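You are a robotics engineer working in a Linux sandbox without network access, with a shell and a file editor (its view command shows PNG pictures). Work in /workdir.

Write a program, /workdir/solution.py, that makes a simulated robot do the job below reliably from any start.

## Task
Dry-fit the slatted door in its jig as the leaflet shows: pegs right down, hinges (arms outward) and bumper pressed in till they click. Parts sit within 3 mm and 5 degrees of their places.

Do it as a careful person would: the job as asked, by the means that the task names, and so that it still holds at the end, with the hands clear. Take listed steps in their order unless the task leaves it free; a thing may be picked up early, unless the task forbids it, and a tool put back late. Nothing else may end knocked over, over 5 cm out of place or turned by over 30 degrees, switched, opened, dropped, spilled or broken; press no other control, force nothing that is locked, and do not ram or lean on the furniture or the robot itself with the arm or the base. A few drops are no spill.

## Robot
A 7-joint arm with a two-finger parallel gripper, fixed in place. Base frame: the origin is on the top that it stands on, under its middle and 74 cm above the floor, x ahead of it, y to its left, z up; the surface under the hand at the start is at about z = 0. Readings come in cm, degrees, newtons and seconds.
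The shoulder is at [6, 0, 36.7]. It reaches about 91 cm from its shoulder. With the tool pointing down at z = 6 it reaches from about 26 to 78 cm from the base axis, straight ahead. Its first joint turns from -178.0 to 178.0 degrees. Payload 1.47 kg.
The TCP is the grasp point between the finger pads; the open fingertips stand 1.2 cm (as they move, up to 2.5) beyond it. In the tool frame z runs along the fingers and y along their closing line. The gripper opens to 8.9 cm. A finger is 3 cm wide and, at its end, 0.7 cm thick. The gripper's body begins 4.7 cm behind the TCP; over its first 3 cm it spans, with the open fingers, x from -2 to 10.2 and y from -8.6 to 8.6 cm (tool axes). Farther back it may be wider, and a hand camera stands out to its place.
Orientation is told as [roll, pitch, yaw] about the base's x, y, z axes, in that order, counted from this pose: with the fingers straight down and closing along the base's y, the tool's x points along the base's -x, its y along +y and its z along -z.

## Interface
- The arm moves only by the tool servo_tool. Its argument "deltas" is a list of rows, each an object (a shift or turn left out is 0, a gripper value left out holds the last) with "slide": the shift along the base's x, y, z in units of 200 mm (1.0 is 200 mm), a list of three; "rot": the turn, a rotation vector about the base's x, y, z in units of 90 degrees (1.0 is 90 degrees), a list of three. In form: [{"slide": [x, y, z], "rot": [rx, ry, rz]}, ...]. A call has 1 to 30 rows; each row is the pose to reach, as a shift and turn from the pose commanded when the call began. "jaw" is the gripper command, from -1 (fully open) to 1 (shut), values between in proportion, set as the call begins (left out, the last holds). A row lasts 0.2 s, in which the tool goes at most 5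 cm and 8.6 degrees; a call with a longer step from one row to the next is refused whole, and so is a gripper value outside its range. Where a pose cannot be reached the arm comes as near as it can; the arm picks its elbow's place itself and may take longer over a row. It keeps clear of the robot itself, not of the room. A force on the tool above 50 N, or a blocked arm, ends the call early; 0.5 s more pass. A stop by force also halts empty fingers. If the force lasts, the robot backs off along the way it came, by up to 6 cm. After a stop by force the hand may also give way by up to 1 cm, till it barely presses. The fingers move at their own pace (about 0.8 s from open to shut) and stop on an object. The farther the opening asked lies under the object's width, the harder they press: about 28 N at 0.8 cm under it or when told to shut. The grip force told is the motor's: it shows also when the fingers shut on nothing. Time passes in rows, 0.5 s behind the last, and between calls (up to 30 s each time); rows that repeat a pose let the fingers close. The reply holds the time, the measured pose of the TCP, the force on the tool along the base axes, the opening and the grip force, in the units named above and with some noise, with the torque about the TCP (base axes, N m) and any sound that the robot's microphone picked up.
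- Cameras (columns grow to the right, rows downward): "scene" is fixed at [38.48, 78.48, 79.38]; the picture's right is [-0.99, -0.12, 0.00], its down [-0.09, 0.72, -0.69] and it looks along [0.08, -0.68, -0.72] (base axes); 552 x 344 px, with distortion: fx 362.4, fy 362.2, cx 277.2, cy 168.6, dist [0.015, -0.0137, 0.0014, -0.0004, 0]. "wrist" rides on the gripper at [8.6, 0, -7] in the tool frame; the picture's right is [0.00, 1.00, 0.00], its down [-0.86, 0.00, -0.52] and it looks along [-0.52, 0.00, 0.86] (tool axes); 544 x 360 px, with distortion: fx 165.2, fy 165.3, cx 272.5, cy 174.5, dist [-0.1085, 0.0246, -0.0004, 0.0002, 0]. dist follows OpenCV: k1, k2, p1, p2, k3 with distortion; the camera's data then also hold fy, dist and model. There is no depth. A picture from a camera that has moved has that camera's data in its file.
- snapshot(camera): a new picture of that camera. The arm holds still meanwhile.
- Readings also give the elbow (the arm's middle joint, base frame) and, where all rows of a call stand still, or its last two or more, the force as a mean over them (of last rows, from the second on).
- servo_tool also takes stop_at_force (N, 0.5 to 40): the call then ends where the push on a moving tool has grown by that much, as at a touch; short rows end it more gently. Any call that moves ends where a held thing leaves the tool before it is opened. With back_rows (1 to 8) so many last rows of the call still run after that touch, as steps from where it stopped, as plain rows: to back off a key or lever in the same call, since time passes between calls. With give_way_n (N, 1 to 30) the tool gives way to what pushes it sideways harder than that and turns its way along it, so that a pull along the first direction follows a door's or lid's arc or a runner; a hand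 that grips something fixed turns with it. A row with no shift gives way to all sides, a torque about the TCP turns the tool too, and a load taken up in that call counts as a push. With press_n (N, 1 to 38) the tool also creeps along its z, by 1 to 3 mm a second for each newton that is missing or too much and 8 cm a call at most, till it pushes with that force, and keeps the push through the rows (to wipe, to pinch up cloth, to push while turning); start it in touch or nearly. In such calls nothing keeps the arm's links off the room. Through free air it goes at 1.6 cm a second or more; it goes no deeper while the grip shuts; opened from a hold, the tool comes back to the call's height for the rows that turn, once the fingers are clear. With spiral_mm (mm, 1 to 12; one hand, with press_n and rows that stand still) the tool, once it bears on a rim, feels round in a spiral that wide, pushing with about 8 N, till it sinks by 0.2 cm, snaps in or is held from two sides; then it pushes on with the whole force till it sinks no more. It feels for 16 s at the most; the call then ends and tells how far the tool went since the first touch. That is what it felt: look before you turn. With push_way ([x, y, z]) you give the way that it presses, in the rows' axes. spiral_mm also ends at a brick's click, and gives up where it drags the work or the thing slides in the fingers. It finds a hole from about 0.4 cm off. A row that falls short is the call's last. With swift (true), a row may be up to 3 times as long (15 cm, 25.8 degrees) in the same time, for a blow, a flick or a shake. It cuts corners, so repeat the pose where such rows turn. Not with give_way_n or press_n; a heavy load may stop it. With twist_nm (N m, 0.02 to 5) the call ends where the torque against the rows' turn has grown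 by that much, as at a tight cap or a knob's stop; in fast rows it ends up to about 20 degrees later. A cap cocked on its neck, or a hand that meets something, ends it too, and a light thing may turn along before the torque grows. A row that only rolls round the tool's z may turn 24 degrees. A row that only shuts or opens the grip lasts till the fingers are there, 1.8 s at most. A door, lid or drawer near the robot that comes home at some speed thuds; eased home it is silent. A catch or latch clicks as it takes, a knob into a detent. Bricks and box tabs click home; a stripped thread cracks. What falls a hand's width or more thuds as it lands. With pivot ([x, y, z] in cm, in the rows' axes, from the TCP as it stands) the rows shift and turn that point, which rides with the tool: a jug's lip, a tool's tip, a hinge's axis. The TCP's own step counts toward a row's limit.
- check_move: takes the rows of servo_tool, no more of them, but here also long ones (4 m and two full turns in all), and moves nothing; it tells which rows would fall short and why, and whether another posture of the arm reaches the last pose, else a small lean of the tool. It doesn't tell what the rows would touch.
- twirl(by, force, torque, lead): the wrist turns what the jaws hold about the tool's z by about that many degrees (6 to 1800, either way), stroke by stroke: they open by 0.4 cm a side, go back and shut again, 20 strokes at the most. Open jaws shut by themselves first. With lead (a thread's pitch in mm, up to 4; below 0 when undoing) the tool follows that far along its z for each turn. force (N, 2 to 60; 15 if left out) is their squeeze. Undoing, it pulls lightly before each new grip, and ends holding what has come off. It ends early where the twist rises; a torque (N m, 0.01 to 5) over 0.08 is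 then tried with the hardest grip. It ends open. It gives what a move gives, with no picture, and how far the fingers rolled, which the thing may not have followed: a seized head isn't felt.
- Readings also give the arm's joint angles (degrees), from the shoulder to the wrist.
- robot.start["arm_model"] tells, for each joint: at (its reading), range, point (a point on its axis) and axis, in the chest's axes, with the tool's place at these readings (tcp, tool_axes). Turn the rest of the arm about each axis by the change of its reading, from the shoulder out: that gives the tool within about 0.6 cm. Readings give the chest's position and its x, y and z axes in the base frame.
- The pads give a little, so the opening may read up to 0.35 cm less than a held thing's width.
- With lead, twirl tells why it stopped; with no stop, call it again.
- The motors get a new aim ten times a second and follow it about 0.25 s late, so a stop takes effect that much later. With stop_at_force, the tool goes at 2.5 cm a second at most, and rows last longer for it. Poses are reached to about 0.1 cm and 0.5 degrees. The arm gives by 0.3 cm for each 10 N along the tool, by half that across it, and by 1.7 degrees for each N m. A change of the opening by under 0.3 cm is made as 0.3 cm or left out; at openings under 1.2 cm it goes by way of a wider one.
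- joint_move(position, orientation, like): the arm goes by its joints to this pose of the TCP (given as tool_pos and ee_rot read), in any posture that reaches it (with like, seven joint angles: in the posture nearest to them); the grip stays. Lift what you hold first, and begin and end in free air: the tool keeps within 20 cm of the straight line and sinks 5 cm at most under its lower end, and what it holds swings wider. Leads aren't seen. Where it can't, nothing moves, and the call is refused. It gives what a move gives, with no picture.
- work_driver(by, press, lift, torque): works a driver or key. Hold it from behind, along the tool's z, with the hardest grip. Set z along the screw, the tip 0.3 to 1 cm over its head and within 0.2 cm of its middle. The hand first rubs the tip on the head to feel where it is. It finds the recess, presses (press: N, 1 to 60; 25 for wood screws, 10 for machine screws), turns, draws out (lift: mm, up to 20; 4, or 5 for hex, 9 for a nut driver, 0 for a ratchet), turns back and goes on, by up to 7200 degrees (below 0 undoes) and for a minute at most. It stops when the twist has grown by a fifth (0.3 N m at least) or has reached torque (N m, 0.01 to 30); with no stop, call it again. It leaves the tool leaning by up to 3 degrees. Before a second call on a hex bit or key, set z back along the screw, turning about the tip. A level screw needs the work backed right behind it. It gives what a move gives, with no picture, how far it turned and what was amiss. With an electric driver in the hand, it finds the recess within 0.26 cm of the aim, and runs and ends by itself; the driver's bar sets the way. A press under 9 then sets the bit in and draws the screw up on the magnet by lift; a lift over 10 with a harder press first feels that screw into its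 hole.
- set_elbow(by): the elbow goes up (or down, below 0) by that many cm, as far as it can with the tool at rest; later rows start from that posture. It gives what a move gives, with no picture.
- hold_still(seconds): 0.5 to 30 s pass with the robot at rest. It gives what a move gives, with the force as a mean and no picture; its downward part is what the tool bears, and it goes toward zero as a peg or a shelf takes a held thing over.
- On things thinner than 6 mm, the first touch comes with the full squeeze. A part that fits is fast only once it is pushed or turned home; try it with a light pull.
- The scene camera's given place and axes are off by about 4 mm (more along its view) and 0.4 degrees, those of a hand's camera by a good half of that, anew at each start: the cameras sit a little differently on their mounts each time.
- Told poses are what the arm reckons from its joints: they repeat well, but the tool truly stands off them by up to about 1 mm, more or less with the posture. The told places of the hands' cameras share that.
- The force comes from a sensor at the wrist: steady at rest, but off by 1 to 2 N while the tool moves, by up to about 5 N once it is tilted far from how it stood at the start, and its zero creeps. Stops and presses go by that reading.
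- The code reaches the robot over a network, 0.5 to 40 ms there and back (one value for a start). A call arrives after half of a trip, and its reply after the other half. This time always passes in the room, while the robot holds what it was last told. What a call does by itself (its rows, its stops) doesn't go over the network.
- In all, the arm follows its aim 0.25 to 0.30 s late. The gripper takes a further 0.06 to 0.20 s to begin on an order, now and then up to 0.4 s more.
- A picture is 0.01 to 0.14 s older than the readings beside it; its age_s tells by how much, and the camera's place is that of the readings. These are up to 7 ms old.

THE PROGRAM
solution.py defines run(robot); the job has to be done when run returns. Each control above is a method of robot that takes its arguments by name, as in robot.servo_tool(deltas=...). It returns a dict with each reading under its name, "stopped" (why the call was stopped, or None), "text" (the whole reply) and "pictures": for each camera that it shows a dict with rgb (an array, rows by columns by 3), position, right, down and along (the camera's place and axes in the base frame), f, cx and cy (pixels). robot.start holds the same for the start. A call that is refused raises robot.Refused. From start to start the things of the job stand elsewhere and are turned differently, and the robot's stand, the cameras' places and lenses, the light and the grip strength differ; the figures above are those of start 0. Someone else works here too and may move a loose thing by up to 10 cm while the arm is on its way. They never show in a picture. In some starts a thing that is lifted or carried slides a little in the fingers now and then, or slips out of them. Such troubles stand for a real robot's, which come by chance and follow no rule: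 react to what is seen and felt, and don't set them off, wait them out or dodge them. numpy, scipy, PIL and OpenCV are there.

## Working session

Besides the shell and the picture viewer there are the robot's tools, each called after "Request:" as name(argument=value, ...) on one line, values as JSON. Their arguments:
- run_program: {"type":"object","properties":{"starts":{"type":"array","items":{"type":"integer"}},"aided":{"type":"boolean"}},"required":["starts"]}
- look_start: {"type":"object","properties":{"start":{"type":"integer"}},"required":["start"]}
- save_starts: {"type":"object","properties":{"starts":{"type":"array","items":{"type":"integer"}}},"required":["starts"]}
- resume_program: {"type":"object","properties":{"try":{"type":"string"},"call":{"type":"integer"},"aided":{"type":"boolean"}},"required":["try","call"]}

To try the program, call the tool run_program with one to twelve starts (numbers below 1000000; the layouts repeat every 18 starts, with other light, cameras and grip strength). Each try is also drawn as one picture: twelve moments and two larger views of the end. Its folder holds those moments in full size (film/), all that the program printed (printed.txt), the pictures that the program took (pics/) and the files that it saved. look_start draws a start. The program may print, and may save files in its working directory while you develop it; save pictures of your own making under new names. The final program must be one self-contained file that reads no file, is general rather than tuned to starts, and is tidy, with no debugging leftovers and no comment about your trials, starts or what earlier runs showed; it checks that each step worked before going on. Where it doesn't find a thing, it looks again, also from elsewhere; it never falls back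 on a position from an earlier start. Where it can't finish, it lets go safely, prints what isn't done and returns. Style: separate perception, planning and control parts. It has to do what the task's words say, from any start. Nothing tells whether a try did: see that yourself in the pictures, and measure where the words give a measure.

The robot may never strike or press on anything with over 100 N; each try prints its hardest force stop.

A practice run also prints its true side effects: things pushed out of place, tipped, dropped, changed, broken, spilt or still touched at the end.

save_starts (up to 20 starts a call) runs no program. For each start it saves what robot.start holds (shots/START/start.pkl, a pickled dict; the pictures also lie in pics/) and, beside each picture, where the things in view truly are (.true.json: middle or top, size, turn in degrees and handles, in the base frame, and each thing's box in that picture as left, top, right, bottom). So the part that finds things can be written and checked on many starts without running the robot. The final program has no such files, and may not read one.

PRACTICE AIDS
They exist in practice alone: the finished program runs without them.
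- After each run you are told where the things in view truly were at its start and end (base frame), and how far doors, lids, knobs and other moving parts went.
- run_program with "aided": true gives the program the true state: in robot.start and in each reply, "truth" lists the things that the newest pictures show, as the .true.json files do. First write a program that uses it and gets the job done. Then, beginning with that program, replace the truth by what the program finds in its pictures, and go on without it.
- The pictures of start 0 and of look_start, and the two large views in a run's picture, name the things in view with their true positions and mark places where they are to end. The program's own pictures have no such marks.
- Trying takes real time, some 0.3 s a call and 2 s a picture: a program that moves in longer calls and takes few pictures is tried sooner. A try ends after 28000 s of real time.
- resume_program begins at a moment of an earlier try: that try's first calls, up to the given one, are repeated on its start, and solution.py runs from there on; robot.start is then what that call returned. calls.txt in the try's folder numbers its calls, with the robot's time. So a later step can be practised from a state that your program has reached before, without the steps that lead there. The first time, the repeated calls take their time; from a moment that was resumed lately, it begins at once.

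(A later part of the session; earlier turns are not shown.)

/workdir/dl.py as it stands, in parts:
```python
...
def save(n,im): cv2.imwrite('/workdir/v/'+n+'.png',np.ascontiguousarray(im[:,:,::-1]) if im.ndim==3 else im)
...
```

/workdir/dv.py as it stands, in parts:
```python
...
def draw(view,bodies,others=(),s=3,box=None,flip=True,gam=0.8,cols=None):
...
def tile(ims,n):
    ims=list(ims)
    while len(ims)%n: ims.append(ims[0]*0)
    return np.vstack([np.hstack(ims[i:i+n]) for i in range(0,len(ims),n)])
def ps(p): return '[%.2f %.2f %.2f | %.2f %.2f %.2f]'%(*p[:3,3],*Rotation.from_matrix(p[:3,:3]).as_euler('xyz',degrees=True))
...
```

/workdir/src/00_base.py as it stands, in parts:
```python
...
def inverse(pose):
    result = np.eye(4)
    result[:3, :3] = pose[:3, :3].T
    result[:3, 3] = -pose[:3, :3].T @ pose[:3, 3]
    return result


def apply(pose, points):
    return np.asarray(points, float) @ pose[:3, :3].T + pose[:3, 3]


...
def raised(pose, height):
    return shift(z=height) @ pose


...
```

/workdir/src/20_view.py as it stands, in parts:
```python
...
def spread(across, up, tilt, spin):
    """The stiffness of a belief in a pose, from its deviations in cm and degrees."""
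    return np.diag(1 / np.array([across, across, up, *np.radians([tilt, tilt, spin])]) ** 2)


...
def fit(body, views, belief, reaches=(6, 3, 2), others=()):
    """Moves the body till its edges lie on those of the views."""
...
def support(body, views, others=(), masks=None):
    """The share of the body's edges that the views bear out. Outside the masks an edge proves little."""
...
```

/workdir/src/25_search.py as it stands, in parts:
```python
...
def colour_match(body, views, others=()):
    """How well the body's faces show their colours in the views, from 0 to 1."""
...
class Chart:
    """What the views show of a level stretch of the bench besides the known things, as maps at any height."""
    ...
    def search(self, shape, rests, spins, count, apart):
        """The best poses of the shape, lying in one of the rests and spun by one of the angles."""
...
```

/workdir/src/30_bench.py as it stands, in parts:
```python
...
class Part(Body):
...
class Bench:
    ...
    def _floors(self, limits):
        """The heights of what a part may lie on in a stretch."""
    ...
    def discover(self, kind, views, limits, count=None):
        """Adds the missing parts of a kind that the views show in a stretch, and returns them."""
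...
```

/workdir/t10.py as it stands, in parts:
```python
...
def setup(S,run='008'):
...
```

```bash
cd /workdir && wc -l src/*.py && cat > t11.py <<'E'
from t10 import *
for S in (5,13,16):
    B,V,sc,near=setup(S)
    W=near(30,-10,4)
    for kind in (SLATS,PEGS,HINGES,BUMPERS):
        shape=kind.shape; limits=kind.home
        chart = Chart(W, B.jig.pose, limits, 0.1 + 0.6 * shape.step, shape.radius, B.parts, B.fixtures)
        fl=B._floors(limits)
        rests = [raised(rest, height) for rest in kind.rests for height in fl]
        spins = np.arange(0, 180 if len(shape.twins) > 1 else 360, kind.spin)
        print(kind.name,fl)
        for s,pose in chart.search(shape, rests, spins, 6, min(2.5, 0.5 * shape.radius)):
            part=Part(kind,pose); fit(part, W, spread(1, 0.5, 10, 10), (4, 3, 2), B.bodies)
            room = B.room(apply(part.pose, part.shape.cloud), [part])
            print('  %.2f'%s,ps(inverse(B.jig.pose)@pose),ps(inverse(B.jig.pose)@part.pose),'room %.2f %.2f sup %.2f %.2f col %.2f'%(room.min(),np.mean(room<-.3),support(part,W,B.bodies),support(part,W,B.bodies,chart.masks),colour_match(part,W,B.bodies)))
        B.discover(kind,W,limits) if kind in (SLATS,PEGS) else 0
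    if S==5: save('a',tile([draw(v,B.bodies,s=2)[:, 144:944] for v in W],2))
E
python t11.py | cut -c1-190
```

```text
  100 src/00_base.py
  157 src/10_shape.py
   83 src/12_parts.py
  232 src/20_view.py
  128 src/25_search.py
  169 src/30_bench.py
   89 src/40_kin.py
   21 src/45_room.py
   99 src/60_arm.py
 1078 total
5 [29.91 -24.08 -0.13 | -0.09 0.18 89.87] [0.12 0.13 -0.28 | -0.20 -0.05 0.26] [-0.04 -0.01] 0.64 [('[30.05 -0.05 0.00 | 0.18 -0.10 0.04]', 0.73), ('[-31.29 2.26 0.07 | 0.28 -0.08 -0.46]', 0
  drift ['0.03/0.01', '0.05/0.05', '0.03/0.03', '0.04/0.04', '0.02/0.01', '0.02/0.03', '0.00/0.00', '0.01/0.02', '0.02/0.06', '0.01/0.02', '0.02/0.02', '0.04/0.03']
slat [0, 1.2, 2.0, 2.55]
  0.83 [35.00 7.08 1.78 | 0.00 0.00 90.00] [35.06 7.23 1.78 | 0.80 -0.43 90.44] room -0.09 0.00 sup 0.78 0.77 col 0.83
  0.78 [40.04 7.08 1.78 | 0.00 0.00 90.00] [39.93 7.12 1.98 | 1.51 -0.14 90.30] room 0.12 0.00 sup 0.67 0.65 col 0.84
  0.76 [29.96 7.08 1.78 | 0.00 0.00 90.00] [30.06 7.12 1.87 | -1.49 -0.71 89.91] room -0.03 0.00 sup 0.71 0.69 col 0.77
  0.67 [20.16 6.80 1.78 | 0.00 0.00 90.00] [20.00 7.14 1.64 | -0.63 -0.01 89.88] room -0.18 0.00 sup 0.80 0.78 col 0.84
  0.66 [24.92 6.80 1.78 | 0.00 0.00 90.00] [25.05 7.13 1.79 | -2.78 0.11 90.11] room -0.09 0.00 sup 0.76 0.72 col 0.80
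  0.35 [20.16 9.32 1.78 | 0.00 0.00 84.00] [19.99 9.20 1.66 | -0.01 -0.48 89.71] room -0.18 0.00 sup 0.66 0.64 col 0.75
peg [0, 1.2, 2.0, 2.55]
  0.39 [15.14 2.98 2.47 | -96.00 90.00 0.00] [15.00 3.21 2.46 | 3.92 89.55 93.84] room 0.62 0.00 sup 0.53 0.37 col 0.49
  0.38 [15.14 2.03 2.47 | -84.00 90.00 0.00] [14.98 2.07 2.43 | -2.28 88.58 86.29] room 0.54 0.00 sup 0.50 0.36 col 0.50
  0.35 [15.14 0.32 2.47 | -96.00 90.00 0.00] [14.96 0.20 2.41 | -179.54 89.59 -89.40] room 0.57 0.00 sup 0.50 0.35 col 0.46
  0.34 [14.38 3.17 1.67 | -96.00 90.00 0.00] [13.71 3.87 0.80 | 4.02 88.83 93.16] room -0.78 0.48 sup 0.75 0.68 col 0.00
  0.31 [15.14 -3.29 2.47 | -96.00 90.00 0.00] [14.95 -3.30 2.39 | -178.58 89.42 -88.11] room 0.55 0.00 sup 0.51 0.36 col 0.46
  0.31 [15.14 -1.96 2.47 | -96.00 90.00 0.00] [14.95 -1.85 2.40 | 4.93 89.87 95.15] room 0.57 0.00 sup 0.51 0.36 col 0.44
hinge [0, 1.2, 2.0, 2.55]
  0.62 [55.61 12.86 4.83 | 99.00 0.00 -60.00] [55.70 12.99 4.81 | 93.61 6.91 -58.98] room 2.32 0.00 sup 0.39 0.39 col 0.88
  0.59 [52.57 11.34 3.48 | -99.00 -0.00 -60.00] [52.45 11.42 3.40 | -98.82 5.16 -61.11] room 0.96 0.00 sup 0.36 0.36 col 0.84
  0.56 [49.34 9.25 4.28 | -99.00 -0.00 -60.00] [49.37 9.30 4.24 | -100.96 6.49 -59.55] room 1.77 0.00 sup 0.43 0.43 col 0.89
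  0.54 [55.42 13.81 4.28 | -99.00 -0.00 120.00] [55.18 13.96 4.29 | -101.66 -2.44 120.63] room 1.83 0.00 sup 0.34 0.34 col 0.70
  0.52 [52.19 11.72 3.48 | 99.00 0.00 130.00] [52.04 12.02 3.43 | 96.13 -1.17 125.22] room 1.15 0.00 sup 0.39 0.39 col 0.73
  0.51 [54.47 12.29 4.83 | -99.00 -0.00 -60.00] [54.65 12.76 4.78 | -101.11 -5.46 -66.96] room 2.29 0.00 sup 0.34 0.33 col 0.86
bumper [0, 1.2, 2.0, 2.55]
  0.51 [54.76 14.01 2.78 | 60.00 90.00 0.00] [54.63 14.07 2.76 | 0.18 87.98 -59.45] room 1.98 0.00 sup 0.42 0.42 col 0.89
  0.50 [55.80 14.87 1.98 | 60.00 90.00 0.00] [55.81 14.95 2.03 | -0.21 89.36 -60.28] room 1.25 0.00 sup 0.41 0.41 col 0.90
  0.49 [53.04 11.60 3.33 | -120.00 90.00 0.00] [52.93 11.56 3.29 | 0.83 87.79 119.49] room 2.51 0.00 sup 0.38 0.38 col 0.80
  0.49 [53.56 13.15 3.33 | 60.00 90.00 0.00] [53.41 13.17 3.28 | 179.60 86.75 120.10] room 2.45 0.00 sup 0.45 0.45 col 0.91
  0.47 [55.80 14.87 2.78 | 60.00 90.00 0.00] [55.75 14.88 2.78 | -178.69 88.53 119.25] room 1.97 0.00 sup 0.33 0.33 col 0.79
  0.47 [55.97 14.36 3.33 | 60.00 90.00 0.00] [56.10 14.58 3.52 | 1.41 87.89 -59.75] room 2.74 0.00 sup 0.28 0.28 col 0.83
13 [39.98 26.03 -0.07 | 0.17 -0.07 89.85] [0.30 0.32 -0.03 | -0.25 0.25 0.02] [ 0.05 -0.08] 0.71 [('[30.00 0.09 -0.06 | -0.03 0.12 0.11]', 0.7), ('[-38.35 -0.71 -0.02 | -0.17 -0.08 2.89]', 0
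  drift ['0.03/0.01', '0.03/0.02', '0.01/0.02', '0.03/0.03', '0.01/0.01', '0.00/0.00', '0.03/0.03', '0.04/0.04', '0.02/0.01', '0.01/0.01', '0.02/0.01', '0.03/0.03']
slat [0, 1.2, 2.55]
  0.70 [40.32 7.36 0.58 | 0.00 0.00 90.00] [40.49 7.47 0.13 | 0.88 0.58 89.80] room -0.54 0.80 sup 0.00 0.00 col 0.00
  0.68 [24.92 7.08 1.78 | 0.00 0.00 90.00] [24.92 7.37 1.61 | -4.01 -0.35 90.07] room -0.23 0.00 sup 0.77 0.72 col 0.83
  0.67 [35.00 7.36 0.58 | 0.00 0.00 90.00] [34.95 7.31 0.79 | 1.18 0.18 89.80] room -0.37 0.32 sup 0.66 0.66 col 0.82
  0.66 [29.96 6.80 1.78 | 0.00 0.00 90.00] [29.86 6.80 1.88 | 6.90 -1.38 90.49] room -0.14 0.00 sup 0.72 0.69 col 0.85
  0.65 [19.88 7.36 0.58 | 0.00 0.00 90.00] [19.97 7.42 0.74 | -0.01 -1.95 89.50] room -0.60 0.28 sup 0.61 0.60 col 0.85
  0.53 [39.48 6.52 3.13 | 0.00 0.00 90.00] [39.62 6.76 2.83 | -11.01 0.04 90.11] room 0.95 0.00 sup 0.61 0.55 col 0.67
peg [0, 1.2, 2.55]
  0.37 [20.27 6.02 0.47 | -96.00 90.00 0.00] [20.27 6.02 0.47 | -96.00 90.00 0.00] room -0.56 0.42 sup 0.00 0.00 col 0.00
  0.35 [14.57 5.45 1.67 | -96.00 90.00 0.00] [15.00 5.21 2.46 | -175.81 89.19 -84.87] room 0.60 0.00 sup 0.51 0.38 col 0.49
  0.34 [15.33 4.69 3.02 | -84.00 90.00 0.00] [15.05 5.02 2.55 | -0.97 89.54 88.68] room 0.70 0.00 sup 0.51 0.38 col 0.51
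  0.32 [20.84 5.64 1.67 | -96.00 90.00 0.00] [20.82 5.66 1.67 | 179.02 89.93 -85.05] room 0.05 0.00 sup 0.14 0.14 col 0.27
  0.29 [15.90 5.07 3.02 | -108.00 90.00 0.00] [15.77 5.06 2.73 | 175.52 86.61 -68.75] room 0.74 0.00 sup 0.24 0.20 col 0.32
  0.28 [21.60 4.50 3.02 | -84.00 90.00 0.00] [21.46 4.62 2.73 | 178.57 79.10 -94.23] room 0.77 0.00 sup 0.24 0.23 col 0.21
hinge [0, 1.2, 2.55]
  0.62 [53.90 12.48 2.28 | -99.00 -0.00 -60.00] [53.78 12.40 2.33 | -97.67 0.81 -59.44] room 0.02 0.00 sup 0.37 0.36 col 0.91
  0.61 [50.48 9.82 4.83 | -99.00 -0.00 -60.00] [50.69 9.88 4.68 | -97.85 9.17 -61.05] room 2.13 0.00 sup 0.41 0.41 col 0.90
  0.61 [16.47 18.37 2.94 | -83.08 -29.82 76.55] [16.17 17.96 2.80 | -78.08 -27.21 69.38] room 0.03 0.00 sup 0.44 0.42 col 0.94
  0.59 [36.04 14.76 4.83 | -99.00 0.00 0.00] [36.02 14.50 4.98 | -104.97 -2.90 -0.51] room 1.63 0.00 sup 0.40 0.37 col 0.92
  0.59 [35.09 15.52 3.48 | 99.00 0.00 180.00] [34.80 15.69 3.55 | 98.08 -3.55 175.50] room 0.18 0.00 sup 0.35 0.33 col 0.95
  0.59 [16.66 15.90 4.29 | -83.08 -29.82 66.55] [16.54 15.75 4.19 | -82.69 -26.54 65.36] room 0.51 0.00 sup 0.38 0.35 col 0.97
bumper [0, 1.2, 2.55]
  0.54 [55.80 14.70 1.98 | 60.00 90.00 0.00] [55.45 14.84 1.88 | -179.69 85.11 118.42] room 1.02 0.00 sup 0.39 0.39 col 0.91
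  0.53 [55.28 13.84 3.33 | 60.00 90.00 0.00] [55.38 14.22 3.50 | 7.04 89.68 -54.59] room 2.72 0.00 sup 0.36 0.36 col 0.88
  0.50 [53.04 11.43 3.33 | -120.00 90.00 0.00] [53.17 11.78 3.51 | -1.03 87.93 118.92] room 2.73 0.00 sup 0.38 0.38 col 0.90
  0.50 [53.73 13.15 3.33 | 60.00 90.00 0.00] [53.66 13.33 3.37 | 0.58 89.12 -58.16] room 2.59 0.00 sup 0.42 0.42 col 0.90
  0.48 [53.39 12.12 3.45 | 0.00 0.00 120.00] [53.33 12.13 3.43 | -1.24 -0.31 119.97] room 2.52 0.00 sup 0.46 0.46 col 0.88
  0.47 [55.11 12.98 1.98 | -120.00 90.00 0.00] [55.10 13.37 2.10 | -0.88 86.73 118.43] room 1.32 0.00 sup 0.35 0.35 col 0.89
16 [45.02 -19.01 0.00 | 0.02 -0.02 89.82] [0.19 0.03 0.00 | -0.16 0.18 -0.20] [-0.02 -0.04] 0.72 [('[30.01 0.13 -0.02 | -0.07 0.08 0.10]', 0.79), ('[-31.45 0.96 -0.01 | 0.01 -0.01 -0.52]', 0
  drift ['0.03/0.01', '0.02/0.01', '0.01/0.03', '0.04/0.02', '0.02/0.02', '0.02/0.02', '0.00/0.00', '0.03/0.03', '0.02/0.03', '0.01/0.03', '0.01/0.01', '0.02/0.02']
slat [0, 1.2, 2.55]
  0.77 [35.00 7.36 1.78 | 0.00 0.00 90.00] [35.03 7.42 1.68 | 1.13 0.18 90.22] room -0.10 0.00 sup 0.76 0.73 col 0.87
  0.74 [29.96 7.08 1.78 | 0.00 0.00 90.00] [30.03 7.37 1.73 | -4.87 0.24 90.39] room -0.13 0.00 sup 0.73 0.71 col 0.91
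  0.73 [40.32 7.36 0.58 | 0.00 0.00 90.00] [40.18 7.31 0.55 | 0.25 0.89 90.37] room -0.60 0.22 sup 0.69 0.69 col 0.88
  0.69 [39.76 6.80 3.13 | 0.00 0.00 90.00] [39.63 6.76 2.90 | 0.90 -0.48 90.52] room 1.06 0.00 sup 0.56 0.52 col 0.65
  0.67 [24.92 7.08 1.78 | 0.00 0.00 90.00] [24.99 7.31 1.75 | -2.49 0.25 90.19] room -0.08 0.00 sup 0.78 0.76 col 0.88
  0.64 [20.16 7.08 1.78 | 0.00 0.00 90.00] [20.01 7.26 1.80 | -0.93 0.12 90.05] room 0.01 0.00 sup 0.81 0.79 col 0.87
peg [0, 1.2, 2.55]
  0.35 [23.88 -4.43 3.00 | 0.00 0.00 12.00] [24.09 -4.42 2.99 | -1.91 -4.53 12.13] room -0.13 0.00 sup 0.59 0.40 col 0.82
  0.28 [22.74 -24.00 3.02 | -72.00 90.00 0.00] [22.93 -24.09 3.02 | -175.60 89.07 -110.36] room 2.53 0.00 sup 0.49 0.49 col 0.31
  0.25 [32.05 -4.43 1.80 | 0.00 0.00 84.00] [32.15 -4.28 1.77 | -3.45 -1.63 84.05] room -0.42 0.10 sup 0.49 0.27 col 0.89
  0.24 [16.09 1.46 3.02 | -96.00 90.00 0.00] [16.11 1.34 3.50 | 178.71 87.90 -84.30] room 1.91 0.00 sup 0.36 0.29 col 0.47
  0.24 [14.57 2.79 1.67 | -96.00 90.00 0.00] [13.72 2.91 0.83 | -3.42 89.67 86.64] room -0.75 0.46 sup 0.71 0.68 col 0.00
  0.23 [24.64 -4.43 4.35 | 0.00 0.00 96.00] [24.20 -4.39 4.17 | 7.51 1.87 96.11] room -0.04 0.00 sup 0.39 0.28 col 0.58
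hinge [0, 1.2, 2.55]
  0.55 [54.28 11.91 2.28 | -99.00 0.00 -60.00] [54.20 12.02 2.24 | -88.93 1.33 -59.12] room -0.08 0.00 sup 0.37 0.37 col 0.66
  0.53 [52.19 10.39 3.48 | -99.00 0.00 -60.00] [51.81 10.19 3.41 | -91.17 -0.44 -57.85] room 1.13 0.00 sup 0.38 0.38 col 0.69
  0.50 [55.04 11.72 4.83 | 99.00 -0.00 -60.00] [54.97 11.75 4.88 | 99.67 6.66 -60.00] room 2.40 0.00 sup 0.40 0.40 col 0.69
  0.50 [55.80 12.10 5.36 | -110.57 28.39 -70.12] [55.77 11.91 5.32 | -105.62 15.78 -60.68] room 2.66 0.00 sup 0.41 0.41 col 0.86
  0.49 [49.53 8.49 4.83 | -99.00 0.00 -60.00] [49.60 8.45 4.80 | -93.73 2.64 -60.40] room 2.43 0.00 sup 0.39 0.39 col 0.78
  0.45 [54.85 12.86 3.48 | -99.00 0.00 120.00] [54.64 13.11 3.52 | -99.41 1.58 122.96] room 1.19 0.00 sup 0.32 0.32 col 0.56
bumper [0, 1.2, 2.55]
  0.51 [55.62 14.01 1.98 | 60.00 90.00 0.00] [55.22 14.11 1.85 | -179.95 85.52 119.08] room 0.99 0.00 sup 0.39 0.39 col 0.81
  0.50 [53.39 12.29 3.33 | 60.00 90.00 0.00] [53.04 12.40 3.22 | -179.69 85.80 119.86] room 2.37 0.00 sup 0.40 0.40 col 0.82
  0.49 [15.55 -9.90 3.33 | -160.00 90.00 0.00] [15.62 -9.87 3.31 | 1.47 86.88 158.20] room 0.86 0.00 sup 0.34 0.28 col 0.70
  0.48 [54.59 12.64 3.33 | 60.00 90.00 0.00] [54.99 12.81 3.53 | -0.23 89.02 -60.30] room 2.75 0.00 sup 0.36 0.36 col 0.76
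  0.48 [52.87 10.74 3.33 | -120.00 90.00 0.00] [52.63 10.90 3.29 | -1.11 85.71 119.95] room 2.51 0.00 sup 0.39 0.39 col 0.77
  0.45 [36.70 -19.53 0.90 | 0.00 0.00 140.00] [36.84 -19.62 0.40 | -7.34 -4.60 140.16] room -0.56 0.12 sup 0.59 0.59 col 0.90<sys>:0: UserWarning: Gimbal lock detected. Setting third angle to zero since it is not possible to uniquely determine all angles.
```

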